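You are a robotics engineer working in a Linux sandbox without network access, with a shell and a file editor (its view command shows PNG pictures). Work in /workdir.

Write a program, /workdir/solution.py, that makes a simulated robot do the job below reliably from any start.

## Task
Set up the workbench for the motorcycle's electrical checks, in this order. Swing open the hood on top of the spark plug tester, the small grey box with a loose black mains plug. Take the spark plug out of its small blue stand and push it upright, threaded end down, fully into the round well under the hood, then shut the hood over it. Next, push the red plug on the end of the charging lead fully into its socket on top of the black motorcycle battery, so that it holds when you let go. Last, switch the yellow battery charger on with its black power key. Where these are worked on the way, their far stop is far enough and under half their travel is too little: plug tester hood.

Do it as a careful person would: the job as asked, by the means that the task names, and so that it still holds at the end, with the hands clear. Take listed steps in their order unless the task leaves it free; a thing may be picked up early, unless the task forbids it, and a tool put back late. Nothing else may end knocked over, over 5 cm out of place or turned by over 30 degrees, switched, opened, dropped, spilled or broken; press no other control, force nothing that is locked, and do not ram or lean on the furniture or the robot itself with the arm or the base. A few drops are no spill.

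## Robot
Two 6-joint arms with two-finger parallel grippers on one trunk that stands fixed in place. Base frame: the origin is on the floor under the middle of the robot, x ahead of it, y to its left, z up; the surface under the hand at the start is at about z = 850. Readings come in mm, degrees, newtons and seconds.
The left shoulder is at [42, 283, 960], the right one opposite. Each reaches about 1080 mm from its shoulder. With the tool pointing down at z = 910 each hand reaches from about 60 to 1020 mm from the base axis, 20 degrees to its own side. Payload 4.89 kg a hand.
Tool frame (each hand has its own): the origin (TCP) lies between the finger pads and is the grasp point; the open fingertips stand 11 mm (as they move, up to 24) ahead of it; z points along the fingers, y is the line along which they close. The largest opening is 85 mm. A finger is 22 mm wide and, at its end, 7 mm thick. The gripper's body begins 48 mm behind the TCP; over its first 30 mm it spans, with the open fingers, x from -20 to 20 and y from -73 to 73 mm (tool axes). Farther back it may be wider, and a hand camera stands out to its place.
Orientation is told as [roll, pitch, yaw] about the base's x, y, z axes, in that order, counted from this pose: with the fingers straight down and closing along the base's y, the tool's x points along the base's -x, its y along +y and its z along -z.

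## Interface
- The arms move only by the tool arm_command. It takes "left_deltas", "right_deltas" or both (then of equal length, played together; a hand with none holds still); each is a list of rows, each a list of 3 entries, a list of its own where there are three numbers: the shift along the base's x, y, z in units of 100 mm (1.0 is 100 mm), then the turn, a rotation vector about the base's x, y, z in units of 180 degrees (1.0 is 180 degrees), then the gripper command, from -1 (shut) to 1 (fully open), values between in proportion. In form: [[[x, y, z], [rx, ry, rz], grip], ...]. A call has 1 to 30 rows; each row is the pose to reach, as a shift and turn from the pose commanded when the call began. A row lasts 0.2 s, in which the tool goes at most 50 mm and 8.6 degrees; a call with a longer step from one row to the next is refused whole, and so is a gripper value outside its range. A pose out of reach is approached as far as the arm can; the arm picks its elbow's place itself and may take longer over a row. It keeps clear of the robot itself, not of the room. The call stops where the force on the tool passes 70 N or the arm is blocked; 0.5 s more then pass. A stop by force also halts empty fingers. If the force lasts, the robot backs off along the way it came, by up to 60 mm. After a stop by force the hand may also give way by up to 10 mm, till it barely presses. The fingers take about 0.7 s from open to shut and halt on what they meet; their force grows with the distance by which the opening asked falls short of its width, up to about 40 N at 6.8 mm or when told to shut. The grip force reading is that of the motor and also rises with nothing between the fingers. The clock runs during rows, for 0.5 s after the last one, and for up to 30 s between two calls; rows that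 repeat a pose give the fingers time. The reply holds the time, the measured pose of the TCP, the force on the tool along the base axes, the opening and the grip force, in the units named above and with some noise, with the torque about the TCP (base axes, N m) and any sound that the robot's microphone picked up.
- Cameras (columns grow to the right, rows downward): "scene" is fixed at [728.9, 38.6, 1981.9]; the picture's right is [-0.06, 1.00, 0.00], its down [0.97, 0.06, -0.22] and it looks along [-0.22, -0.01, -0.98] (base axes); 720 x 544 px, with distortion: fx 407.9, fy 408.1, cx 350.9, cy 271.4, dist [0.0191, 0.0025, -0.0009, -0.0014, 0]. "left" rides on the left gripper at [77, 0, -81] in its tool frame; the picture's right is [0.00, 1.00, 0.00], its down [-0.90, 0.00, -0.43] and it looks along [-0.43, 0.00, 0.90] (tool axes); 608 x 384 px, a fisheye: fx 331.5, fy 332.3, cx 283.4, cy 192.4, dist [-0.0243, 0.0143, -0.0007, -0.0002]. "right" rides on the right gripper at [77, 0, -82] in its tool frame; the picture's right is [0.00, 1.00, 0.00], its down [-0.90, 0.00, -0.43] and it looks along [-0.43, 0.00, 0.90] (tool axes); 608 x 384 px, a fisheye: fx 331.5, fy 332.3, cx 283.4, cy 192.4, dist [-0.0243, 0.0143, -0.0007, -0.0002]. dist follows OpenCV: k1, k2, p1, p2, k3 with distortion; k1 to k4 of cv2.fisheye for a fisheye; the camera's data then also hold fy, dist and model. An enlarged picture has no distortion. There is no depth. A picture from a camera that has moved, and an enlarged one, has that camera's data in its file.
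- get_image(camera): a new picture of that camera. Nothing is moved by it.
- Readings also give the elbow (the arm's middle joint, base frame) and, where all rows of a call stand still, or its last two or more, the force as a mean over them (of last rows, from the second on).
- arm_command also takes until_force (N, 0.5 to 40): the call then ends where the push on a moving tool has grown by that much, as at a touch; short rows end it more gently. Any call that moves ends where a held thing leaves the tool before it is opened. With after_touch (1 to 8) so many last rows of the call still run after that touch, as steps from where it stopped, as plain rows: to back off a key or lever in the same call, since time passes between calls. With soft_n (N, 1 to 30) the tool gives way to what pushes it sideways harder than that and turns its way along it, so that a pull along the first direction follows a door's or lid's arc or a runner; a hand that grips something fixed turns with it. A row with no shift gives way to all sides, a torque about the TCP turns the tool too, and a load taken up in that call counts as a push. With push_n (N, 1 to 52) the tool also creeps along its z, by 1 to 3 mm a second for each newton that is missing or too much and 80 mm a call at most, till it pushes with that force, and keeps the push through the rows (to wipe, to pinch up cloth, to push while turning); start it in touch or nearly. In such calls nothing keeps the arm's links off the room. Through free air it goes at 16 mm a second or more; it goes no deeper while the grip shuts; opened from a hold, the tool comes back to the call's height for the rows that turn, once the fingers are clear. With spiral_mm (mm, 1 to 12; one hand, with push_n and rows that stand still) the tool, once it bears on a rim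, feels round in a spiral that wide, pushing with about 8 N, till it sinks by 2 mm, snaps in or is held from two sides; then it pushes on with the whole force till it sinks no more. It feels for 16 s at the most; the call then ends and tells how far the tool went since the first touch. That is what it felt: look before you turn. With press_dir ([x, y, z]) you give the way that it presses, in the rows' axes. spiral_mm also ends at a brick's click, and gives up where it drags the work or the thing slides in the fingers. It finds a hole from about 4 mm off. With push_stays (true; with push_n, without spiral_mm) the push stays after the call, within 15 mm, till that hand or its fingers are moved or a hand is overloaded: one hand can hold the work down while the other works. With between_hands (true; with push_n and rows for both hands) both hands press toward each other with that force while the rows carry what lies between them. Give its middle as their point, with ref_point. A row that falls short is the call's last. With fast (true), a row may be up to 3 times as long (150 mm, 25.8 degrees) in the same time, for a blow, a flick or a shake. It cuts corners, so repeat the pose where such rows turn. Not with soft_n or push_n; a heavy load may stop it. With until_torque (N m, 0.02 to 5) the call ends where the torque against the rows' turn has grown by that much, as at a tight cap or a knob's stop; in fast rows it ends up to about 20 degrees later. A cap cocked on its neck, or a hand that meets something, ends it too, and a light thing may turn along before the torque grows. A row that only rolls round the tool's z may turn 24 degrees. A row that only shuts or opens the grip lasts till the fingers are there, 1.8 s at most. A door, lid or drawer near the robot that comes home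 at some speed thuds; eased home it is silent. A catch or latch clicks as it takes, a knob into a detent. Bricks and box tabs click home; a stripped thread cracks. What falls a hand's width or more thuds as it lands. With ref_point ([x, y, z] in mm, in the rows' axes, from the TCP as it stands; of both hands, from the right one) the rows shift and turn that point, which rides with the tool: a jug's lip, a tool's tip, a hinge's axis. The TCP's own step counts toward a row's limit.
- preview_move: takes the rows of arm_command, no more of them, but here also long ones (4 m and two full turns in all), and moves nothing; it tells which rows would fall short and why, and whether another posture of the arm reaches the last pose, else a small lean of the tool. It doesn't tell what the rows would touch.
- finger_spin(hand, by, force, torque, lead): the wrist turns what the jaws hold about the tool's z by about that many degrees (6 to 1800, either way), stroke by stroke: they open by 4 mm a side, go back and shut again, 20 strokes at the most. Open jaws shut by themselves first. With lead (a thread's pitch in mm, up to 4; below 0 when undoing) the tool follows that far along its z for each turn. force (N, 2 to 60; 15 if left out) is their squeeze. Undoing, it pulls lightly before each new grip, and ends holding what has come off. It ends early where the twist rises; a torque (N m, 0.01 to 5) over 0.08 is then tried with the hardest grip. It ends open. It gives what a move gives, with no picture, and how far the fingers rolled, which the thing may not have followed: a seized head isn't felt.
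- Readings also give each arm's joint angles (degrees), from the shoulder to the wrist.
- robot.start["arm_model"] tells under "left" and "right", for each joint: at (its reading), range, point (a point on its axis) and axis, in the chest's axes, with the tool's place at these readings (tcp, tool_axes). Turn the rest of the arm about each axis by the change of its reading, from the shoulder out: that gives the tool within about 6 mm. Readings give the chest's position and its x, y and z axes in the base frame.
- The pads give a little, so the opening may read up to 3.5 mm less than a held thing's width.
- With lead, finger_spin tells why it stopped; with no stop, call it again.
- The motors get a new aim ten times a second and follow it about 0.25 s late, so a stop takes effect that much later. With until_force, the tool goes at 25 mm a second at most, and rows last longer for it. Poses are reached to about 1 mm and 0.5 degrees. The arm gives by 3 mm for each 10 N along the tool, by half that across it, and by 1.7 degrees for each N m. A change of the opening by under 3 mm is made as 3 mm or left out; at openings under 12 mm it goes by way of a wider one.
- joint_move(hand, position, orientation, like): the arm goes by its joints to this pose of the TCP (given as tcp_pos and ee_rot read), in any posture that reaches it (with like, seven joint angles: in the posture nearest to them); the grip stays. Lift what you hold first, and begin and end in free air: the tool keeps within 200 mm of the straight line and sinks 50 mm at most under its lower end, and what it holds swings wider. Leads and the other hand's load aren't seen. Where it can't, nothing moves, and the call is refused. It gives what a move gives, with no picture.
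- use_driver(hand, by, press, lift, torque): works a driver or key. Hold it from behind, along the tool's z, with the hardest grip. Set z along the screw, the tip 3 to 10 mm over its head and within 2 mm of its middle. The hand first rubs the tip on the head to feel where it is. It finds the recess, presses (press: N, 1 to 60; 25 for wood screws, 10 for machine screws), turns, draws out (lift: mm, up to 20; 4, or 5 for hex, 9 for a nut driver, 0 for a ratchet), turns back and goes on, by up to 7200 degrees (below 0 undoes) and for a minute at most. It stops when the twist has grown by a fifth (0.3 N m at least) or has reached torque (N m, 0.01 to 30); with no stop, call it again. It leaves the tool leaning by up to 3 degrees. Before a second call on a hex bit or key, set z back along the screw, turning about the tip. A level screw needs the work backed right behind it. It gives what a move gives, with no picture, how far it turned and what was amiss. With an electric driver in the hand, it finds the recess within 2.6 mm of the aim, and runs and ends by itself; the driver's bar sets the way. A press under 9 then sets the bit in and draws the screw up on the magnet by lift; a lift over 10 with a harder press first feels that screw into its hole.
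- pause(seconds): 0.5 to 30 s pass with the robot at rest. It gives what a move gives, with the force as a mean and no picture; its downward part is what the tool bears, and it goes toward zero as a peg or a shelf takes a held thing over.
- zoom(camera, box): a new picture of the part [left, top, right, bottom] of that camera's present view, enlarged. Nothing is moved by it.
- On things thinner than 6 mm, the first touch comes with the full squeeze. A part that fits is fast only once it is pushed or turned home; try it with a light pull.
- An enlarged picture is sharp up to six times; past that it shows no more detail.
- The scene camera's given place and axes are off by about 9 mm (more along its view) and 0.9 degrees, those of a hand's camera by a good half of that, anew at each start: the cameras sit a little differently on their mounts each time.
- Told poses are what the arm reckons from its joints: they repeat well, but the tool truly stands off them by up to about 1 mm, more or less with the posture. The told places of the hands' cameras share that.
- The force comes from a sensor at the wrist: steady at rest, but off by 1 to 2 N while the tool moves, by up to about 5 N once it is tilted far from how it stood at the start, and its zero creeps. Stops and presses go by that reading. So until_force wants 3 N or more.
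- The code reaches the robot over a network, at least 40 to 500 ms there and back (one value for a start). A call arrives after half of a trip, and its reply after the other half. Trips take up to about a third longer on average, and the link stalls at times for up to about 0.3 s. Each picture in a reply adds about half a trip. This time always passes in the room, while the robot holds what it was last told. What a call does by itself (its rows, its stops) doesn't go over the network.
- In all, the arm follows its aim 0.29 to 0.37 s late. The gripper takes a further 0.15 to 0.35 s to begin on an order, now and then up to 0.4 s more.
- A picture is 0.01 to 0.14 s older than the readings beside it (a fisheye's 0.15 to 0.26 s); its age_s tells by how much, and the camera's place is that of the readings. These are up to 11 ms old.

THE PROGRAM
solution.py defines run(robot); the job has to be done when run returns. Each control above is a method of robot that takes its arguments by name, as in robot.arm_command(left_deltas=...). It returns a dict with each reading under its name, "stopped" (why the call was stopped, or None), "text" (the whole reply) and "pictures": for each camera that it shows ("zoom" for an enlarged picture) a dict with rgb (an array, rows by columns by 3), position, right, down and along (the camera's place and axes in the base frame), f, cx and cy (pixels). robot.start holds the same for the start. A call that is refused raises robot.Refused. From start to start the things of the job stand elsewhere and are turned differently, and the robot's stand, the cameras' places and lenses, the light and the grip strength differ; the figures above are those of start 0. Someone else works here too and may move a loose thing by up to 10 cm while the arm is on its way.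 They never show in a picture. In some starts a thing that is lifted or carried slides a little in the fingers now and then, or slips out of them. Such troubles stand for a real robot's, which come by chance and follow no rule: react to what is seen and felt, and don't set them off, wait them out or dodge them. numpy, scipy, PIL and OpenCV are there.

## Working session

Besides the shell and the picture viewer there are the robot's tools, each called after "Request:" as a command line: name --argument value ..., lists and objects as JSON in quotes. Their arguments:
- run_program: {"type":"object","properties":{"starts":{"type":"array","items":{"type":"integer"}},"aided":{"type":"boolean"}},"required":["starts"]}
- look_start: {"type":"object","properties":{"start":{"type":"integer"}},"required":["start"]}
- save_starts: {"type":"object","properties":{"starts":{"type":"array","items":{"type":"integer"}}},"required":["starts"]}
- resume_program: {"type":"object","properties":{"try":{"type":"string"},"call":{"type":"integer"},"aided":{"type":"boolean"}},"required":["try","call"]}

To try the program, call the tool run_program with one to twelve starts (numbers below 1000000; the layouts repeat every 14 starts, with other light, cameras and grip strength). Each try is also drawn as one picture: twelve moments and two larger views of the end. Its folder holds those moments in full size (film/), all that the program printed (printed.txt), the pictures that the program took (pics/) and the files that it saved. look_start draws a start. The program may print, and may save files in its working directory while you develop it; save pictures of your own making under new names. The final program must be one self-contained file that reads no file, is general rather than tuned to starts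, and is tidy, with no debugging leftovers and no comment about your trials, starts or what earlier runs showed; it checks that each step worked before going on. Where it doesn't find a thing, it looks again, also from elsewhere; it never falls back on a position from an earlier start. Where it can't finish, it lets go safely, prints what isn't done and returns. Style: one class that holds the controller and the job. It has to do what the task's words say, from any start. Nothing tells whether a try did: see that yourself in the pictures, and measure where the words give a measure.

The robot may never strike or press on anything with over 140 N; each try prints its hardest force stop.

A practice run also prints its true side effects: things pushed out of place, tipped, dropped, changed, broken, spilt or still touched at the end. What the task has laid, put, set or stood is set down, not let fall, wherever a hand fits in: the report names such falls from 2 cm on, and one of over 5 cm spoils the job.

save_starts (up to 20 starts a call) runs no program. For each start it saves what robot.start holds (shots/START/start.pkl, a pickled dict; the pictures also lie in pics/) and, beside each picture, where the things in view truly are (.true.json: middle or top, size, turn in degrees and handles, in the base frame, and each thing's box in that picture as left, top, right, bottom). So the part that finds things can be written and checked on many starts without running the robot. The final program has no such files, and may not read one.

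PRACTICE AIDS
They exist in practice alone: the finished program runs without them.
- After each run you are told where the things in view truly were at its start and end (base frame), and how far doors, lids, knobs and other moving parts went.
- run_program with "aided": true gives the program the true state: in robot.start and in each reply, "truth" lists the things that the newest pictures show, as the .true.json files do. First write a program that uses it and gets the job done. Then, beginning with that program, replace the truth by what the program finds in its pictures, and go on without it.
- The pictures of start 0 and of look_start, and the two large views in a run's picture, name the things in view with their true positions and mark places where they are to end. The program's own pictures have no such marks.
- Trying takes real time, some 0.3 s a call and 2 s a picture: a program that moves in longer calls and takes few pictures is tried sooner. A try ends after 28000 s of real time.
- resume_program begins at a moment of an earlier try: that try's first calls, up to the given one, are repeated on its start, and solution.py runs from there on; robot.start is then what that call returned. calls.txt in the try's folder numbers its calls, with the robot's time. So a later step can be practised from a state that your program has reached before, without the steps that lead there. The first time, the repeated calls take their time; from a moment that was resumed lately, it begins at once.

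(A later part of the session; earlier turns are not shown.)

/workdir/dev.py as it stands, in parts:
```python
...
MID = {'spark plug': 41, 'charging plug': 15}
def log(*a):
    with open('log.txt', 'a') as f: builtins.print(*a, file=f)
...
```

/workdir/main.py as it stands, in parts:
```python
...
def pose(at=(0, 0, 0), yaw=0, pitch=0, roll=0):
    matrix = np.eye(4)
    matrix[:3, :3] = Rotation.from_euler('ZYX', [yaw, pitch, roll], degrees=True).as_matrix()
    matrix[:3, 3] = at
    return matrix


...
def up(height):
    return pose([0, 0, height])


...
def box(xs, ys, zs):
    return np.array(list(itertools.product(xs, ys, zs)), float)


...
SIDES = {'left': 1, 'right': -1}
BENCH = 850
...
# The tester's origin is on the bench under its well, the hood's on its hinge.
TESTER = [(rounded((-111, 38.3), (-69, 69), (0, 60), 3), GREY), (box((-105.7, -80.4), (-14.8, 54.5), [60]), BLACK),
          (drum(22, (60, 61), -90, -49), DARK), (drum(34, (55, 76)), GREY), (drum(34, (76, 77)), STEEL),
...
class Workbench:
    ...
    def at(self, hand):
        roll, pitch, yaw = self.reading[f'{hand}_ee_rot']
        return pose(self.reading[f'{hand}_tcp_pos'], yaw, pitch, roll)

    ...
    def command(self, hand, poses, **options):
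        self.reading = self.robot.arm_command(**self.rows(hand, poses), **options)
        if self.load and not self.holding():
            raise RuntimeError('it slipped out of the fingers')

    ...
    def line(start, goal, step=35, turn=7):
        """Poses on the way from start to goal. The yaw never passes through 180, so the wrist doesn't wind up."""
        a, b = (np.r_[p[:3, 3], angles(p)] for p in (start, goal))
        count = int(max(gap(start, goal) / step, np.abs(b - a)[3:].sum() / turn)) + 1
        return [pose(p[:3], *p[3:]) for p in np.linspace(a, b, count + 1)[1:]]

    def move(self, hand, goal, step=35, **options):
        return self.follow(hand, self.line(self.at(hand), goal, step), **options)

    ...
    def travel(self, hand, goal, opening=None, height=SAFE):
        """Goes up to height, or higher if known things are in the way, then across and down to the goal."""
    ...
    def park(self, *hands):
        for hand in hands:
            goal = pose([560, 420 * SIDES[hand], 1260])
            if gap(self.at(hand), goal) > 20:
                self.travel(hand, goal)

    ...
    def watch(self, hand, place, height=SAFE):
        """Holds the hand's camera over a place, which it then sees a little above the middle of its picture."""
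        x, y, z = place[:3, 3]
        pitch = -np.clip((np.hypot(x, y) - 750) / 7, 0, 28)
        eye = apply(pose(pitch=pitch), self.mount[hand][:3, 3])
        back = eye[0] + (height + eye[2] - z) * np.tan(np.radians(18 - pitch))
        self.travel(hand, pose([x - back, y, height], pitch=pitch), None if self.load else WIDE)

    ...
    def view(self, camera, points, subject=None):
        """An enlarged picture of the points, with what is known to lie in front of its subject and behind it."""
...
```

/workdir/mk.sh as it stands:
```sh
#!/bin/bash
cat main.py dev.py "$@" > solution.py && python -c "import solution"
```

Request:
run_program --starts '[1,2,3,4,6,7,8,9]' --aided true

```text
start 1: the program crashed; ended at 10 s after 8 calls; force stops 0; side effects: none; picture: runs/015_start1/film.png
truly, at the start (base frame, mm): plug tester hood middle [385.0, -50.0, 973.0], turned to -0.0 degrees (shut 0.0, open 80.0); spark plug middle [420.0, 193.0, 896.0], turned -90.0 degrees; plug tester well top [400.0, -50.0, 910.0], turned -90.0 degrees; motorcycle battery middle [684.0, 176.0, 921.0], turned 89.0 degrees; charger power key middle [935.0, 108.0, 924.0], slid to -0.0 (shut 0.0, open 2.0); plug test key middle [310.0, -99.0, 911.0], slid to -0.0 (shut 0.0, open 2.0); spark plug tester plug middle [440.0, -200.0, 871.0], turned -90.0 degrees; spark plug tester middle [364.0, -50.0, 889.0], turned -90.0 degrees; spark plug tester cord middle [391.0, -159.0, 868.0]; sponge middle [530.0, -205.0, 866.0]; wire brush middle [625.0, -110.0, 870.0], turned -90.0 degrees; float bowl middle [700.0, -178.0, 867.0], turned -80.0 degrees; front sprocket middle [700.0, -70.0, 854.0], turned -90.0 degrees; spark plug stand middle [420.0, 170.0, 861.0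], turned -90.0 degrees; copper paste tin middle [525.0, 260.0, 863.0], turned -90.0 degrees; spanner middle [580.0, 120.0, 854.0], turned -90.0 degrees
truly, at the end (base frame, mm): plug tester hood middle [385.0, -50.0, 973.0], turned to -0.0 degrees (shut 0.0, open 80.0); spark plug middle [420.0, 193.0, 896.0], turned -90.0 degrees; plug tester well top [400.0, -50.0, 910.0], turned -90.0 degrees; motorcycle battery middle [684.0, 176.0, 921.0], turned 89.0 degrees; charger power key middle [935.0, 108.0, 924.0], slid to -0.0 (shut 0.0, open 2.0); measuring jug middle [530.0, -570.0, 922.0], turned -90.0 degrees; lid middle [540.0, -750.0, 1065.0], turned -180.0 degrees; bronze bush middle [720.0, 350.0, 890.0], slid to 0.0 (shut 0.0, open 26.0); press ram middle [910.0, 390.0, 1045.0], slid to 0.0 (shut 0.0, open 36.0); brake disc middle [570.0, -370.0, 852.0], turned -90.0 degrees; radiator cap middle [635.0, 330.0, 856.0], turned -90.0 degrees; red workshop rag middle [600.0, 554.0, 855.0], its own corners [[470.0, 679.0, 853.0], [472.0, 432.0, 855.0], [729.0, 433.0, 853.0], [730.0, 680.0, 854.0]], 97% lying open; copper paste tin middle [525.0, 260.0, 863.0], turned -90.0 degrees; suspension rocker middle [720.0, 350.0, 864.0], turned -90.0 degrees; press lever middle [986.0, 340.0, 1190.0], turned to 0.0 degrees (shut 0.0, open 114.0); M10 hex bolt middle [670.0, -563.0, 858.0], turned -10.0 degrees
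truly, parts that move: plug tester hood turns from 0 (shut) to 80 (open) degrees: -0 at the start, -0 to -0 on the way, -0 at the end; charger power key slides from 0 (shut) to 2 (open) mm: -0 at the start, -0 to -0 on the way, -0 at the end; plug test key slides from 0 (shut) to 2 (open) mm: -0 at the start, -0 to -0 on the way, -0 at the end; bronze bush slides from 0 (shut) to 26 (open) mm: 0 at the start, 0 to 0 on the way, 0 at the end; press ram slides from 0 (shut) to 36 (open) mm: 0 at the start, 0 to 0 on the way, 0 at the end; press lever turns from 0 (shut) to 114 (open) degrees: 0 at the start, 0 to 0 on the way, 0 at the end
Traceback (most recent call last):
  File "solution.py", line 841, in run
    try: d.run()
         ~~~~~^^
  File "solution.py", line 868, in run
    s.drop('charging plug', 'motorcycle battery', 36, 0, 137, rng)
    ~~~~~~^^^^^^^^^^^^^^^^^^^^^^^^^^^^^^^^^^^^^^^^^^^^^^^^^^^^^^^^
  File "solution.py", line 852, in drop
    t, c = s.true(name); _, w = s.true(holder)
           ~~~~~~^^^^^^
  File "solution.py", line 848, in true
    s.robot.get_image(camera='scene'); t = s.robot.T[name]; return t, np.array(t.get('centre', t.get('top')), float)
                                           ~~~~~~~~~^^^^^^
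KeyError: 'charging plug'

start 2: the program crashed; ended at 11 s after 8 calls; force stops 0; side effects: none; picture: runs/015_start2/film.png
truly, at the start (base frame, mm): plug tester hood middle [385.0, -100.0, 973.0], turned to -0.0 degrees (shut 0.0, open 80.0); spark plug middle [420.0, 143.0, 896.0], turned -90.0 degrees; plug tester well top [400.0, -100.0, 910.0], turned -90.0 degrees; motorcycle battery middle [690.0, 87.0, 921.0], turned -179.0 degrees; charger power key middle [935.0, 58.0, 924.0], slid to -0.0 (shut 0.0, open 2.0); plug test key middle [310.0, -149.0, 911.0], slid to -0.0 (shut 0.0, open 2.0); copper paste tin middle [525.0, 210.0, 863.0], turned -90.0 degrees; spark plug tester middle [364.0, -100.0, 889.0], turned -90.0 degrees; spark plug tester plug middle [440.0, -250.0, 871.0], turned -90.0 degrees; spark plug tester cord middle [391.0, -209.0, 868.0]; spark plug stand middle [420.0, 120.0, 861.0], turned -90.0 degrees; radiator cap middle [635.0, 280.0, 856.0], turned -90.0 degrees; sponge middle [530.0, -255.0, 866.0]; spanner middle [580.0, 70.0, 854.0], turned -90.0 degrees; bronze bush middle [720.0, 300.0, 890.0], slid to 0.0 (shut 0.0, open 26.0); wire brush middle [625.0, -160.0, 870.0], turned -90.0 degrees
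truly, at the end (base frame, mm): plug tester hood middle [385.0, -100.0, 973.0], turned to -0.0 degrees (shut 0.0, open 80.0); spark plug middle [420.0, 143.0, 896.0], turned -90.0 degrees; plug tester well top [400.0, -100.0, 910.0], turned -90.0 degrees; motorcycle battery middle [690.0, 87.0, 921.0], turned -179.0 degrees; charger power key middle [935.0, 58.0, 924.0], slid to -0.0 (shut 0.0, open 2.0); measuring jug middle [530.0, -620.0, 922.0], turned -90.0 degrees; brake disc middle [570.0, -420.0, 852.0], turned -90.0 degrees; red workshop rag middle [600.0, 504.0, 855.0], its own corners [[470.0, 629.0, 853.0], [472.0, 382.0, 855.0], [729.0, 383.0, 853.0], [730.0, 630.0, 854.0]], 97% lying open; press ram middle [910.0, 340.0, 1045.0], slid to 0.0 (shut 0.0, open 36.0); bronze bush middle [720.0, 300.0, 890.0], slid to 0.0 (shut 0.0, open 26.0); lid middle [540.0, -800.0, 1065.0], turned -180.0 degrees; sponge middle [530.0, -255.0, 866.0]; spark plug tester plug middle [440.0, -250.0, 871.0], turned -90.0 degrees; radiator cap middle [635.0, 280.0, 856.0], turned -90.0 degrees; brake pad middle [740.0, -375.0, 855.0], turned -90.0 degrees; suspension rocker middle [720.0, 300.0, 864.0], turned -90.0 degrees
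truly, parts that move: plug tester hood turns from 0 (shut) to 80 (open) degrees: -0 at the start, -0 to -0 on the way, -0 at the end; charger power key slides from 0 (shut) to 2 (open) mm: -0 at the start, -0 to -0 on the way, -0 at the end; plug test key slides from 0 (shut) to 2 (open) mm: -0 at the start, -0 to -0 on the way, -0 at the end; bronze bush slides from 0 (shut) to 26 (open) mm: 0 at the start, 0 to 0 on the way, 0 at the end; press ram slides from 0 (shut) to 36 (open) mm: 0 at the start, 0 to 0 on the way, 0 at the end
Traceback (most recent call last):
  File "solution.py", line 841, in run
    try: d.run()
         ~~~~~^^
  File "solution.py", line 868, in run
    s.drop('charging plug', 'motorcycle battery', 36, 0, 137, rng)
    ~~~~~~^^^^^^^^^^^^^^^^^^^^^^^^^^^^^^^^^^^^^^^^^^^^^^^^^^^^^^^^
  File "solution.py", line 852, in drop
    t, c = s.true(name); _, w = s.true(holder)
           ~~~~~~^^^^^^
  File "solution.py", line 848, in true
    s.robot.get_image(camera='scene'); t = s.robot.T[name]; return t, np.array(t.get('centre', t.get('top')), float)
                                           ~~~~~~~~~^^^^^^
KeyError: 'charging plug'

start 3: the program crashed; ended at 10 s after 8 calls; force stops 0; side effects: none; picture: runs/015_start3/film.png
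truly, at the start (base frame, mm): plug tester hood middle [385.0, -50.0, 973.0], turned to -0.0 degrees (shut 0.0, open 80.0); spark plug middle [420.0, 192.0, 896.0], turned -90.0 degrees; plug tester well top [400.0, -50.0, 910.0], turned -90.0 degrees; motorcycle battery middle [676.0, 195.0, 921.0], turned 86.0 degrees; charger power key middle [935.0, 108.0, 924.0], slid to -0.0 (shut 0.0, open 2.0); plug test key middle [310.0, -99.0, 911.0], slid to -0.0 (shut 0.0, open 2.0); spark plug tester plug middle [440.0, -200.0, 871.0], turned -90.0 degrees; spark plug tester cord middle [391.0, -159.0, 868.0]; spark plug tester middle [364.0, -50.0, 889.0], turned -90.0 degrees; sponge middle [530.0, -205.0, 866.0]; copper paste tin middle [525.0, 260.0, 863.0], turned -90.0 degrees; wire brush middle [625.0, -110.0, 870.0], turned -90.0 degrees; spark plug stand middle [420.0, 170.0, 861.0], turned -90.0 degrees; radiator cap middle [635.0, 330.0, 856.0], turned -90.0 degrees; bronze bush middle [720.0, 350.0, 890.0], slid to 0.0 (shut 0.0, open 26.0); float bowl middle [700.0, -178.0, 867.0], turned -80.0 degrees
truly, at the end (base frame, mm): plug tester hood middle [385.0, -50.0, 973.0], turned to -0.0 degrees (shut 0.0, open 80.0); spark plug middle [420.0, 192.0, 896.0], turned -90.0 degrees; plug tester well top [400.0, -50.0, 910.0], turned -90.0 degrees; motorcycle battery middle [676.0, 195.0, 921.0], turned 86.0 degrees; charger power key middle [935.0, 108.0, 924.0], slid to -0.0 (shut 0.0, open 2.0); measuring jug middle [530.0, -570.0, 922.0], turned -90.0 degrees; lid middle [540.0, -750.0, 1065.0], turned 180.0 degrees; bronze bush middle [720.0, 350.0, 890.0], slid to 0.0 (shut 0.0, open 26.0); brake disc middle [570.0, -370.0, 852.0], turned -90.0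 degrees; press ram middle [910.0, 390.0, 1045.0], slid to 0.0 (shut 0.0, open 36.0); radiator cap middle [635.0, 330.0, 856.0], turned -90.0 degrees; red workshop rag middle [600.0, 554.0, 855.0], its own corners [[470.0, 679.0, 853.0], [472.0, 432.0, 855.0], [729.0, 432.0, 853.0], [730.0, 680.0, 854.0]], 97% lying open; copper paste tin middle [525.0, 260.0, 863.0], turned -90.0 degrees; suspension rocker middle [720.0, 350.0, 864.0], turned -90.0 degrees; press lever middle [986.0, 340.0, 1190.0], turned to 0.0 degrees (shut 0.0, open 114.0); M10 hex bolt middle [670.0, -564.0, 858.0], turned -10.0 degrees
truly, parts that move: plug tester hood turns from 0 (shut) to 80 (open) degrees: -0 at the start, -0 to -0 on the way, -0 at the end; charger power key slides from 0 (shut) to 2 (open) mm: -0 at the start, -0 to -0 on the way, -0 at the end; plug test key slides from 0 (shut) to 2 (open) mm: -0 at the start, -0 to -0 on the way, -0 at the end; bronze bush slides from 0 (shut) to 26 (open) mm: 0 at the start, 0 to 0 on the way, 0 at the end; press ram slides from 0 (shut) to 36 (open) mm: 0 at the start, 0 to 0 on the way, 0 at the end; press lever turns from 0 (shut) to 114 (open) degrees: 0 at the start, 0 to 0 on the way, 0 at the end
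Traceback (most recent call last):
  File "solution.py", line 841, in run
    try: d.run()
         ~~~~~^^
  File "solution.py", line 868, in run
    s.drop('charging plug', 'motorcycle battery', 36, 0, 137, rng)
    ~~~~~~^^^^^^^^^^^^^^^^^^^^^^^^^^^^^^^^^^^^^^^^^^^^^^^^^^^^^^^^
  File "solution.py", line 852, in drop
    t, c = s.true(name); _, w = s.true(holder)
           ~~~~~~^^^^^^
  File "solution.py", line 848, in true
    s.robot.get_image(camera='scene'); t = s.robot.T[name]; return t, np.array(t.get('centre', t.get('top')), float)
                                           ~~~~~~~~~^^^^^^
KeyError: 'charging plug'

start 4: the program crashed; ended at 10 s after 8 calls; force stops 0; side effects: none; picture: runs/015_start4/film.png
truly, at the start (base frame, mm): plug tester hood middle [385.0, -50.0, 973.0], turned to -0.0 degrees (shut 0.0, open 80.0); spark plug middle [420.0, 192.0, 896.0], turned -90.0 degrees; plug tester well top [400.0, -50.0, 910.0], turned -90.0 degrees; motorcycle battery middle [705.0, 162.0, 921.0], turned 91.0 degrees; charger power key middle [935.0, 108.0, 924.0], slid to -0.0 (shut 0.0, open 2.0); spark plug tester plug middle [440.0, -200.0, 871.0], turned -90.0 degrees; sponge middle [530.0, -205.0, 866.0]; wire brush middle [625.0, -110.0, 870.0], turned -90.0 degrees; spark plug tester cord middle [391.0, -159.0, 868.0]; plug test key middle [310.0, -99.0, 911.0], slid to -0.0 (shut 0.0, open 2.0); float bowl middle [700.0, -178.0, 867.0], turned -80.0 degrees; spark plug tester middle [364.0, -50.0, 889.0], turned -90.0 degrees; brake disc middle [570.0, -370.0, 852.0], turned -90.0 degrees; brake piston middle [735.0, -250.0, 865.0], turned -90.0 degrees; front sprocket middle [700.0, -70.0, 854.0], turned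 -90.0 degrees; bath timer dial middle [812.0, -105.0, 914.0], turned to 0.0 degrees (shut 0.0, open 90.0)
truly, at the end (base frame, mm): plug tester hood middle [385.0, -50.0, 973.0], turned to -0.0 degrees (shut 0.0, open 80.0); spark plug middle [420.0, 192.0, 896.0], turned -90.0 degrees; plug tester well top [400.0, -50.0, 910.0], turned -90.0 degrees; motorcycle battery middle [705.0, 162.0, 921.0], turned 91.0 degrees; charger power key middle [935.0, 108.0, 924.0], slid to -0.0 (shut 0.0, open 2.0); measuring jug middle [530.0, -570.0, 922.0], turned -90.0 degrees; lid middle [540.0, -750.0, 1065.0], turned 180.0 degrees; bronze bush middle [720.0, 350.0, 890.0], slid to 0.0 (shut 0.0, open 26.0); brake disc middle [570.0, -370.0, 852.0], turned -90.0 degrees; press ram middle [910.0, 390.0, 1045.0], slid to 0.0 (shut 0.0, open 36.0); radiator cap middle [635.0, 330.0, 856.0], turned -90.0 degrees; red workshop rag middle [600.0, 554.0, 855.0], its own corners [[470.0, 679.0, 853.0], [472.0, 432.0, 855.0], [729.0, 432.0, 853.0], [730.0, 680.0, 854.0]], 97% lying open; copper paste tin middle [525.0, 260.0, 863.0], turned -90.0 degrees; suspension rocker middle [720.0, 350.0, 864.0], turned -90.0 degrees; press lever middle [986.0, 340.0, 1190.0], turned to 0.0 degrees (shut 0.0, open 114.0); M10 hex bolt middle [670.0, -564.0, 858.0], turned -10.0 degrees
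truly, parts that move: plug tester hood turns from 0 (shut) to 80 (open) degrees: -0 at the start, -0 to -0 on the way, -0 at the end; charger power key slides from 0 (shut) to 2 (open) mm: -0 at the start, -0 to -0 on the way, -0 at the end; plug test key slides from 0 (shut) to 2 (open) mm: -0 at the start, -0 to -0 on the way, -0 at the end; bath timer dial turns from 0 (shut) to 90 (open) degrees: 0 at the start, 0 to 0 on the way, 0 at the end; bronze bush slides from 0 (shut) to 26 (open) mm: 0 at the start, 0 to 0 on the way, 0 at the end; press ram slides from 0 (shut) to 36 (open) mm: 0 at the start, 0 to 0 on the way, 0 at the end; press lever turns from 0 (shut) to 114 (open) degrees: 0 at the start, 0 to 0 on the way, 0 at the end
Traceback (most recent call last):
  File "solution.py", line 841, in run
    try: d.run()
         ~~~~~^^
  File "solution.py", line 868, in run
    s.drop('charging plug', 'motorcycle battery', 36, 0, 137, rng)
    ~~~~~~^^^^^^^^^^^^^^^^^^^^^^^^^^^^^^^^^^^^^^^^^^^^^^^^^^^^^^^^
  File "solution.py", line 852, in drop
    t, c = s.true(name); _, w = s.true(holder)
           ~~~~~~^^^^^^
  File "solution.py", line 848, in true
    s.robot.get_image(camera='scene'); t = s.robot.T[name]; return t, np.array(t.get('centre', t.get('top')), float)
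                                           ~~~~~~~~~^^^^^^
KeyError: 'charging plug'

start 6: the program crashed; ended at 10 s after 8 calls; force stops 0; side effects: none; picture: runs/015_start6/film.png
truly, at the start (base frame, mm): plug tester hood middle [385.0, -50.0, 973.0], turned to -0.0 degrees (shut 0.0, open 80.0); spark plug middle [420.0, 193.0, 896.0], turned -90.0 degrees; plug tester well top [400.0, -50.0, 910.0], turned -90.0 degrees; motorcycle battery middle [697.0, 158.0, 921.0], turned -91.0 degrees; charger power key middle [935.0, 108.0, 924.0], slid to -0.0 (shut 0.0, open 2.0); plug test key middle [310.0, -99.0, 911.0], slid to -0.0 (shut 0.0, open 2.0); copper paste tin middle [525.0, 260.0, 863.0], turned -90.0 degrees; spark plug tester middle [364.0, -50.0, 889.0], turned -90.0 degrees; spark plug tester plug middle [440.0, -200.0, 871.0], turned -90.0 degrees; spark plug tester cord middle [391.0, -159.0, 868.0]; radiator cap middle [635.0, 330.0, 856.0], turned -90.0 degrees; bronze bush middle [720.0, 350.0, 890.0], slid to 0.0 (shut 0.0, open 26.0); spark plug stand middle [420.0, 170.0, 861.0], turned -90.0 degrees
truly, at the end (base frame, mm): plug tester hood middle [385.0, -50.0, 973.0], turned to -0.0 degrees (shut 0.0, open 80.0); spark plug middle [420.0, 193.0, 896.0], turned -90.0 degrees; plug tester well top [400.0, -50.0, 910.0], turned -90.0 degrees; motorcycle battery middle [697.0, 158.0, 921.0], turned -91.0 degrees; charger power key middle [935.0, 108.0, 924.0], slid to -0.0 (shut 0.0, open 2.0); measuring jug middle [530.0, -570.0, 922.0], turned -90.0 degrees; lid middle [540.0, -750.0, 1065.0], turned -180.0 degrees; bronze bush middle [720.0, 350.0, 890.0], slid to 0.0 (shut 0.0, open 26.0);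 brake disc middle [570.0, -370.0, 852.0], turned -90.0 degrees; press ram middle [910.0, 390.0, 1045.0], slid to 0.0 (shut 0.0, open 36.0); radiator cap middle [635.0, 330.0, 856.0], turned -90.0 degrees; red workshop rag middle [600.0, 554.0, 855.0], its own corners [[470.0, 679.0, 853.0], [472.0, 432.0, 855.0], [729.0, 433.0, 853.0], [730.0, 680.0, 854.0]], 97% lying open; copper paste tin middle [525.0, 260.0, 863.0], turned -90.0 degrees; suspension rocker middle [720.0, 350.0, 864.0], turned -90.0 degrees; press lever middle [986.0, 340.0, 1190.0], turned to 0.0 degrees (shut 0.0, open 114.0); M10 hex bolt middle [670.0, -563.0, 858.0], turned -10.0 degrees
truly, parts that move: plug tester hood turns from 0 (shut) to 80 (open) degrees: -0 at the start, -0 to -0 on the way, -0 at the end; charger power key slides from 0 (shut) to 2 (open) mm: -0 at the start, -0 to -0 on the way, -0 at the end; plug test key slides from 0 (shut) to 2 (open) mm: -0 at the start, -0 to -0 on the way, -0 at the end; bronze bush slides from 0 (shut) to 26 (open) mm: 0 at the start, 0 to 0 on the way, 0 at the end; press ram slides from 0 (shut) to 36 (open) mm: 0 at the start, 0 to 0 on the way, 0 at the end; press lever turns from 0 (shut) to 114 (open) degrees: 0 at the start, 0 to 0 on the way, 0 at the end
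Traceback (most recent call last):
  File "solution.py", line 841, in run
    try: d.run()
         ~~~~~^^
  File "solution.py", line 868, in run
    s.drop('charging plug', 'motorcycle battery', 36, 0, 137, rng)
    ~~~~~~^^^^^^^^^^^^^^^^^^^^^^^^^^^^^^^^^^^^^^^^^^^^^^^^^^^^^^^^
  File "solution.py", line 852, in drop
    t, c = s.true(name); _, w = s.true(holder)
           ~~~~~~^^^^^^
  File "solution.py", line 848, in true
    s.robot.get_image(camera='scene'); t = s.robot.T[name]; return t, np.array(t.get('centre', t.get('top')), float)
                                           ~~~~~~~~~^^^^^^
KeyError: 'charging plug'

start 7: the program crashed; ended at 13 s after 8 calls; force stops 0; side effects: none; picture: runs/015_start7/film.png
truly, at the start (base frame, mm): plug tester hood middle [385.0, -50.0, 973.0], turned to -0.0 degrees (shut 0.0, open 80.0); spark plug middle [420.0, 192.0, 896.0], turned -90.0 degrees; plug tester well top [400.0, -50.0, 910.0], turned -90.0 degrees; motorcycle battery middle [714.0, 168.0, 921.0], turned 89.0 degrees; charger power key middle [935.0, 108.0, 924.0], slid to -0.0 (shut 0.0, open 2.0); plug test key middle [310.0, -99.0, 911.0], slid to -0.0 (shut 0.0, open 2.0); spark plug tester plug middle [440.0, -200.0, 871.0], turned -90.0 degrees; spark plug tester middle [364.0, -50.0, 889.0], turned -90.0 degrees; spark plug tester cord middle [391.0, -159.0, 868.0]; sponge middle [530.0, -205.0, 866.0]; copper paste tin middle [525.0, 260.0, 863.0], turned -90.0 degrees; wire brush middle [625.0, -110.0, 870.0], turned -90.0 degrees; spark plug stand middle [420.0, 170.0, 861.0], turned -90.0 degrees; spanner middle [580.0, 120.0, 854.0], turned -90.0 degrees; radiator cap middle [635.0, 330.0, 856.0], turned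 -90.0 degrees; bronze bush middle [720.0, 350.0, 890.0], slid to 0.0 (shut 0.0, open 26.0)
truly, at the end (base frame, mm): plug tester hood middle [385.0, -50.0, 973.0], turned to -0.0 degrees (shut 0.0, open 80.0); spark plug middle [420.0, 192.0, 896.0], turned -90.0 degrees; plug tester well top [400.0, -50.0, 910.0], turned -90.0 degrees; motorcycle battery middle [714.0, 168.0, 921.0], turned 89.0 degrees; charger power key middle [935.0, 108.0, 924.0], slid to -0.0 (shut 0.0, open 2.0); measuring jug middle [530.0, -570.0, 922.0], turned -90.0 degrees; lid middle [540.0, -750.0, 1065.0], turned 180.0 degrees; bronze bush middle [720.0, 350.0, 890.0], slid to 0.0 (shut 0.0, open 26.0); brake disc middle [570.0, -370.0, 852.0], turned -90.0 degrees; press ram middle [910.0, 390.0, 1045.0], slid to 0.0 (shut 0.0, open 36.0); radiator cap middle [635.0, 330.0, 856.0], turned -90.0 degrees; red workshop rag middle [600.0, 554.0, 855.0], its own corners [[470.0, 679.0, 853.0], [472.0, 432.0, 855.0], [729.0, 432.0, 853.0], [730.0, 680.0, 854.0]], 97% lying open; copper paste tin middle [525.0, 260.0, 863.0], turned -90.0 degrees; suspension rocker middle [720.0, 350.0, 864.0], turned -90.0 degrees; press lever middle [986.0, 340.0, 1190.0], turned to 0.0 degrees (shut 0.0, open 114.0); M10 hex bolt middle [670.0, -564.0, 858.0], turned -10.0 degrees
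truly, parts that move: plug tester hood turns from 0 (shut) to 80 (open) degrees: -0 at the start, -0 to -0 on the way, -0 at the end; charger power key slides from 0 (shut) to 2 (open) mm: -0 at the start, -0 to -0 on the way, -0 at the end; plug test key slides from 0 (shut) to 2 (open) mm: -0 at the start, -0 to -0 on the way, -0 at the end; bronze bush slides from 0 (shut) to 26 (open) mm: 0 at the start, 0 to 0 on the way, 0 at the end; press ram slides from 0 (shut) to 36 (open) mm: 0 at the start, 0 to 0 on the way, 0 at the end; press lever turns from 0 (shut) to 114 (open) degrees: 0 at the start, 0 to 0 on the way, 0 at the end
Traceback (most recent call last):
  File "solution.py", line 841, in run
    try: d.run()
         ~~~~~^^
  File "solution.py", line 868, in run
    s.drop('charging plug', 'motorcycle battery', 36, 0, 137, rng)
    ~~~~~~^^^^^^^^^^^^^^^^^^^^^^^^^^^^^^^^^^^^^^^^^^^^^^^^^^^^^^^^
  File "solution.py", line 852, in drop
    t, c = s.true(name); _, w = s.true(holder)
           ~~~~~~^^^^^^
  File "solution.py", line 848, in true
    s.robot.get_image(camera='scene'); t = s.robot.T[name]; return t, np.array(t.get('centre', t.get('top')), float)
                                           ~~~~~~~~~^^^^^^
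KeyError: 'charging plug'

start 8: the program crashed; ended at 11 s after 8 calls; force stops 0; side effects: none; picture: runs/015_start8/film.png
truly, at the start (base frame, mm): plug tester hood middle [385.0, 0.0, 973.0], turned to -0.0 degrees (shut 0.0, open 80.0); spark plug middle [420.0, 242.0, 896.0], turned -90.0 degrees; plug tester well top [400.0, 0.0, 910.0], turned -90.0 degrees; motorcycle battery middle [681.0, 233.0, 921.0], turned -103.0 degrees; charger power key middle [935.0, 158.0, 924.0], slid to -0.0 (shut 0.0, open 2.0); plug test key middle [310.0, -49.0, 911.0], slid to -0.0 (shut 0.0, open 2.0); spark plug tester middle [364.0, 0.0, 889.0], turned -90.0 degrees; spark plug tester plug middle [440.0, -150.0, 871.0], turned -90.0 degrees; spark plug tester cord middle [391.0, -109.0, 868.0]; copper paste tin middle [525.0, 310.0, 863.0], turned -90.0 degrees; sponge middle [530.0, -155.0, 866.0]; spark plug stand middle [420.0, 220.0, 861.0], turned -90.0 degrees
truly, at the end (base frame, mm): plug tester hood middle [385.0, 0.0, 973.0], turned to -0.0 degrees (shut 0.0, open 80.0); spark plug middle [420.0, 242.0, 896.0], turned -90.0 degrees; plug tester well top [400.0, 0.0, 910.0], turned -90.0 degrees; motorcycle battery middle [681.0, 233.0, 921.0], turned -103.0 degrees; charger power key middle [935.0, 158.0, 924.0], slid to -0.0 (shut 0.0, open 2.0); lid middle [540.0, -700.0, 1065.0], turned 180.0 degrees; measuring jug middle [530.0, -520.0, 922.0], turned -90.0 degrees; bronze bush middle [720.0, 400.0, 890.0], slid to 0.0 (shut 0.0, open 26.0); press ram middle [910.0, 440.0, 1045.0], slid to 0.0 (shut 0.0, open 36.0); radiator cap middle [635.0, 380.0, 856.0], turned -90.0 degrees; copper paste tin middle [525.0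, 310.0, 863.0], turned -90.0 degrees; brake disc middle [570.0, -320.0, 852.0], turned -90.0 degrees; motor oil bottle middle [540.0, -700.0, 961.0], turned 180.0 degrees; M10 hex bolt middle [670.0, -514.0, 858.0], turned -10.0 degrees; suspension rocker middle [720.0, 400.0, 864.0], turned -90.0 degrees; press lever middle [986.0, 390.0, 1190.0], turned to 0.0 degrees (shut 0.0, open 114.0)
truly, parts that move: plug tester hood turns from 0 (shut) to 80 (open) degrees: -0 at the start, -0 to -0 on the way, -0 at the end; charger power key slides from 0 (shut) to 2 (open) mm: -0 at the start, -0 to -0 on the way, -0 at the end; plug test key slides from 0 (shut) to 2 (open) mm: -0 at the start, -0 to -0 on the way, -0 at the end; bronze bush slides from 0 (shut) to 26 (open) mm: 0 at the start, 0 to 0 on the way, 0 at the end; press ram slides from 0 (shut) to 36 (open) mm: 0 at the start, 0 to 0 on the way, 0 at the end; press lever turns from 0 (shut) to 114 (open) degrees: 0 at the start, 0 to 0 on the way, 0 at the end
Traceback (most recent call last):
  File "solution.py", line 841, in run
    try: d.run()
         ~~~~~^^
  File "solution.py", line 868, in run
    s.drop('charging plug', 'motorcycle battery', 36, 0, 137, rng)
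    ~~~~~~^^^^^^^^^^^^^^^^^^^^^^^^^^^^^^^^^^^^^^^^^^^^^^^^^^^^^^^^
  File "solution.py", line 852, in drop
    t, c = s.true(name); _, w = s.true(holder)
           ~~~~~~^^^^^^
  File "solution.py", line 848, in true
    s.robot.get_image(camera='scene'); t = s.robot.T[name]; return t, np.array(t.get('centre', t.get('top')), float)
                                           ~~~~~~~~~^^^^^^
KeyError: 'charging plug'

start 9: the program crashed; ended at 12 s after 8 calls; force stops 0; side effects: none; picture: runs/015_start9/film.png
truly, at the start (base frame, mm): plug tester hood middle [385.0, -50.0, 973.0], turned to -0.0 degrees (shut 0.0, open 80.0); spark plug middle [420.0, 193.0, 896.0], turned -90.0 degrees; plug tester well top [400.0, -50.0, 910.0], turned -90.0 degrees; motorcycle battery middle [717.0, 190.0, 921.0], turned 93.0 degrees; charger power key middle [935.0, 108.0, 924.0], slid to -0.0 (shut 0.0, open 2.0); plug test key middle [310.0, -99.0, 911.0], slid to -0.0 (shut 0.0, open 2.0); copper paste tin middle [525.0, 260.0, 863.0], turned -90.0 degrees; spark plug tester middle [364.0, -50.0, 889.0], turned -90.0 degrees; spark plug stand middle [420.0, 170.0, 861.0], turned -90.0 degrees; spark plug tester cord middle [391.0, -159.0, 868.0]; spark plug tester plug middle [440.0, -200.0, 871.0], turned -90.0 degrees; radiator cap middle [635.0, 330.0, 856.0], turned -90.0 degrees; bronze bush middle [720.0, 350.0, 890.0], slid to 0.0 (shut 0.0, open 26.0); spanner middle [580.0, 120.0, 854.0], turned -90.0 degrees; sponge middle [530.0, -205.0, 866.0]; suspension rocker middle [720.0, 350.0, 864.0], turned -90.0 degrees
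truly, at the end (base frame, mm): plug tester hood middle [385.0, -50.0, 973.0], turned to -0.0 degrees (shut 0.0, open 80.0); spark plug middle [420.0, 193.0, 896.0], turned -90.0 degrees; plug tester well top [400.0, -50.0, 910.0], turned -90.0 degrees; motorcycle battery middle [717.0, 190.0, 921.0], turned 93.0 degrees; charger power key middle [935.0, 108.0, 924.0], slid to -0.0 (shut 0.0, open 2.0); measuring jug middle [530.0, -570.0, 922.0], turned -90.0 degrees; lid middle [540.0, -750.0, 1065.0], turned -180.0 degrees; bronze bush middle [720.0, 350.0, 890.0], slid to 0.0 (shut 0.0, open 26.0); brake disc middle [570.0, -370.0, 852.0], turned -90.0 degrees; press ram middle [910.0, 390.0, 1045.0], slid to 0.0 (shut 0.0, open 36.0); radiator cap middle [635.0, 330.0, 856.0], turned -90.0 degrees; red workshop rag middle [600.0, 554.0, 855.0], its own corners [[470.0, 679.0, 853.0], [472.0, 432.0, 855.0], [729.0, 433.0, 853.0], [730.0, 680.0, 854.0]], 97% lying open; copper paste tin middle [525.0, 260.0, 863.0], turned -90.0 degrees; suspension rocker middle [720.0, 350.0, 864.0], turned -90.0 degrees; press lever middle [986.0, 340.0, 1190.0], turned to 0.0 degrees (shut 0.0, open 114.0); M10 hex bolt middle [670.0, -563.0, 858.0], turned -10.0 degrees
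truly, parts that move: plug tester hood turns from 0 (shut) to 80 (open) degrees: -0 at the start, -0 to -0 on the way, -0 at the end; charger power key slides from 0 (shut) to 2 (open) mm: -0 at the start, -0 to -0 on the way, -0 at the end; plug test key slides from 0 (shut) to 2 (open) mm: -0 at the start, -0 to -0 on the way, -0 at the end; bronze bush slides from 0 (shut) to 26 (open) mm: 0 at the start, 0 to 0 on the way, 0 at the end; press ram slides from 0 (shut) to 36 (open) mm: 0 at the start, 0 to 0 on the way, 0 at the end; press lever turns from 0 (shut) to 114 (open) degrees: 0 at the start, 0 to 0 on the way, 0 at the end
Traceback (most recent call last):
  File "solution.py", line 841, in run
    try: d.run()
         ~~~~~^^
  File "solution.py", line 868, in run
    s.drop('charging plug', 'motorcycle battery', 36, 0, 137, rng)
    ~~~~~~^^^^^^^^^^^^^^^^^^^^^^^^^^^^^^^^^^^^^^^^^^^^^^^^^^^^^^^^
  File "solution.py", line 852, in drop
    t, c = s.true(name); _, w = s.true(holder)
           ~~~~~~^^^^^^
  File "solution.py", line 848, in true
    s.robot.get_image(camera='scene'); t = s.robot.T[name]; return t, np.array(t.get('centre', t.get('top')), float)
                                           ~~~~~~~~~^^^^^^
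KeyError: 'charging plug'
```

```bash
cd /workdir && sed -i 's/(rounded((-111, 38.3), (-69, 69), (0, 60), 3), GREY)/(rounded((-111.5, 39.4), (-69.7, 69.7), (2.5, 60), 5), GREY)/' main.py && cat > exdrop.py <<'E'


class Drop(Dev):
    def clearance(s, *a, **k): return 99
    def true(s, name, near=None):
        if near is not None:
            s.watch('left', pose(near)); s.robot.T.pop(name, None)
            for r in (70, 150):
                s.view('left', box((-r, r), (-r, r), [0]) + near)
                if name in s.robot.T: break
        t = s.robot.T[name]; return t, np.array(t.get('centre', t.get('top')), float)
    def drop(s, name, c, gate_at, grip, lean, rim, rng):
        h = 'left'; t, c = s.true(name, c)
        for k in range(6):
            if t['tilt'] > 8: break
            foot = c[2] - MID[name]; yaw = 0 if lean else np.clip((t['yaw'] + 180) % 180 - 90, -50, 50)
            g = pose([c[0], c[1], foot + grip], yaw, -lean)
            s.travel(h, up(40) @ g, 40); s.move(h, g, 8); s.opening[h] = 0; s.command(h, [s.at(h)] * 2)
            top = up(BENCH + rim + 25 + grip - g[2, 3]) @ g; gate = top.copy(); gate[:2, 3] = gate_at
            way = s.line(g, top, 20) + s.line(top, gate, 25); i = rng.integers(2, len(way) - 1)
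            rows = s.rows(h, way[:i + 4])
            for r in rows['left_deltas'][max(i - 2, 0):]: r[2] = -0.1
            s.reading = s.robot.arm_command(**rows); s.opening[h] = 40
            t, c = s.true(name, [*way[i][:2, 3], BENCH + 20])
            log('DROP', name, f'v{s.k} from', way[i][:3, 3] - [0, 0, grip + BENCH], '->', c - [0, 0, BENCH], 'yaw', t['yaw'], 'tilt', t['tilt'], t.get('foot_top_z'))
    def run(s):
        rng = np.random.default_rng(int(abs(s.lens['scene']['position'][0]) * 10))
        s.park(*SIDES); w = s.true('plug tester well')[1]; b = s.true('motorcycle battery')[1]; p = s.true('spark plug')[1]
        for a in (('charging plug', [750, w[1] + 85, 865], b[:2] + [-10, 0], 36, 0, 137), ('spark plug', p, w[:2] + [-60, 50], 62, 15, 77)):
            try: s.drop(*a, rng)
            except Exception as e: log('EXC', repr(e))
Dev = Drop
E
./mk.sh exdrop.py; rm -rf runs/015_*
```

```text
(no output)
```

Request:
run_program --starts '[1]' --aided true

```text
start 1: the program ran to its end; ended at 166 s after 104 calls; force stops 0; side effects: spark plug was dropped, not set down; charge plug was dropped, not set down; picture: runs/016_start1/film.png
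truly, at the start (base frame, mm): plug tester hood middle [385.0, -50.0, 973.0], turned to -0.0 degrees (shut 0.0, open 80.0); spark plug middle [420.0, 193.0, 896.0], turned -90.0 degrees; plug tester well top [400.0, -50.0, 910.0], turned -90.0 degrees; motorcycle battery middle [684.0, 176.0, 921.0], turned 89.0 degrees; charger power key middle [935.0, 108.0, 924.0], slid to -0.0 (shut 0.0, open 2.0); plug test key middle [310.0, -99.0, 911.0], slid to -0.0 (shut 0.0, open 2.0); spark plug tester plug middle [440.0, -200.0, 871.0], turned -90.0 degrees; spark plug tester middle [364.0, -50.0, 889.0], turned -90.0 degrees; spark plug tester cord middle [391.0, -159.0, 868.0]; sponge middle [530.0, -205.0, 866.0]; wire brush middle [625.0, -110.0, 870.0], turned -90.0 degrees; float bowl middle [700.0, -178.0, 867.0], turned -80.0 degrees; front sprocket middle [700.0, -70.0, 854.0], turned -90.0 degrees; spark plug stand middle [420.0, 170.0, 861.0], turned -90.0 degrees; copper paste tin middle [525.0, 260.0, 863.0], turned -90.0 degrees; spanner middle [580.0, 120.0, 854.0], turned -90.0 degrees
truly, at the end (base frame, mm): plug tester hood middle [385.0, -50.0, 973.0], turned to -0.0 degrees (shut 0.0, open 80.0); spark plug middle [352.0, 189.0, 858.0], turned 73.0 degrees; plug tester well top [400.0, -50.0, 910.0], turned -90.0 degrees; motorcycle battery middle [684.0, 176.0, 921.0], turned 89.0 degrees; charger power key middle [935.0, 108.0, 924.0], slid to -0.0 (shut 0.0, open 2.0); spark plug stand middle [420.0, 170.0, 861.0], turned -90.0 degrees; spark plug tester middle [364.0, -50.0, 889.0], turned -90.0 degrees; plug test key middle [310.0, -99.0, 911.0], slid to -0.0 (shut 0.0, open 2.0); copper paste tin middle [525.0, 260.0, 863.0], turned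 -90.0 degrees; spanner middle [580.0, 120.0, 854.0], turned -90.0 degrees; spark plug tester cord middle [391.0, -159.0, 868.0]; measuring jug middle [530.0, -570.0, 922.0], turned -90.0 degrees; lid middle [540.0, -750.0, 1065.0], turned -180.0 degrees; spark plug tester plug middle [440.0, -200.0, 871.0], turned -90.0 degrees; brake disc middle [570.0, -370.0, 852.0], turned -90.0 degrees; sponge middle [530.0, -205.0, 866.0]
truly, parts that move: plug tester hood turns from 0 (shut) to 80 (open) degrees: -0 at the start, -0 to -0 on the way, -0 at the end; charger power key slides from 0 (shut) to 2 (open) mm: -0 at the start, -0 to -0 on the way, -0 at the end; plug test key slides from 0 (shut) to 2 (open) mm: -0 at the start, -0 to -0 on the way, -0 at the end; bronze bush slides from 0 (shut) to 26 (open) mm: 0 at the start, 0 to 0 on the way, 0 at the end; press ram slides from 0 (shut) to 36 (open) mm: 0 at the start, 0 to 0 on the way, 0 at the end; press lever turns from 0 (shut) to 114 (open) degrees: 0 at the start, 0 to 0 on the way, 0 at the end; bath timer dial turns from 0 (shut) to 90 (open) degrees: 0 at the start, 0 to 0 on the way, 0 at the end; charger voltage slider slides from 0 (shut) to 24 (open) mm: 24 at the start, 24 to 24 on the way, 24 at the end
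```

```bash
cd /workdir; grep -hE 'DROP|EXC|Trace' runs/01[56]_*/log.txt
```

```text
DROP charging plug v2 from [750.  35. 108.] -> [755.  31.  15.] yaw -88.0 tilt 0 [850.0, 880.0]
DROP charging plug v3 from [720.3  93.1 162. ] -> [760.   5.  15.] yaw -75.0 tilt 0 [850.0, 880.0]
DROP charging plug v4 from [749.2  26.4 162. ] -> [765.   6.  15.] yaw -77.0 tilt 0 [850.0, 880.0]
DROP charging plug v5 from [765.   6. 108.] -> [778.  14.  15.] yaw -77.0 tilt 0 [850.0, 880.0]
DROP charging plug v6 from [778.  14.  72.] -> [782.  17.  15.] yaw -76.0 tilt 0 [850.0, 880.0]
DROP charging plug v7 from [728.   96.5 162. ] -> [749.  12.  15.] yaw -80.0 tilt 0 [850.0, 880.0]
DROP spark plug v9 from [420.  193.   82.6] -> [420. 193.  46.] yaw -90.0 tilt 0 [855.0, 937.0]
DROP spark plug v10 from [384.4 107.2 102. ] -> [352. 189.   8.] yaw 73.0 tilt 95 [841.0, 876.0]
```

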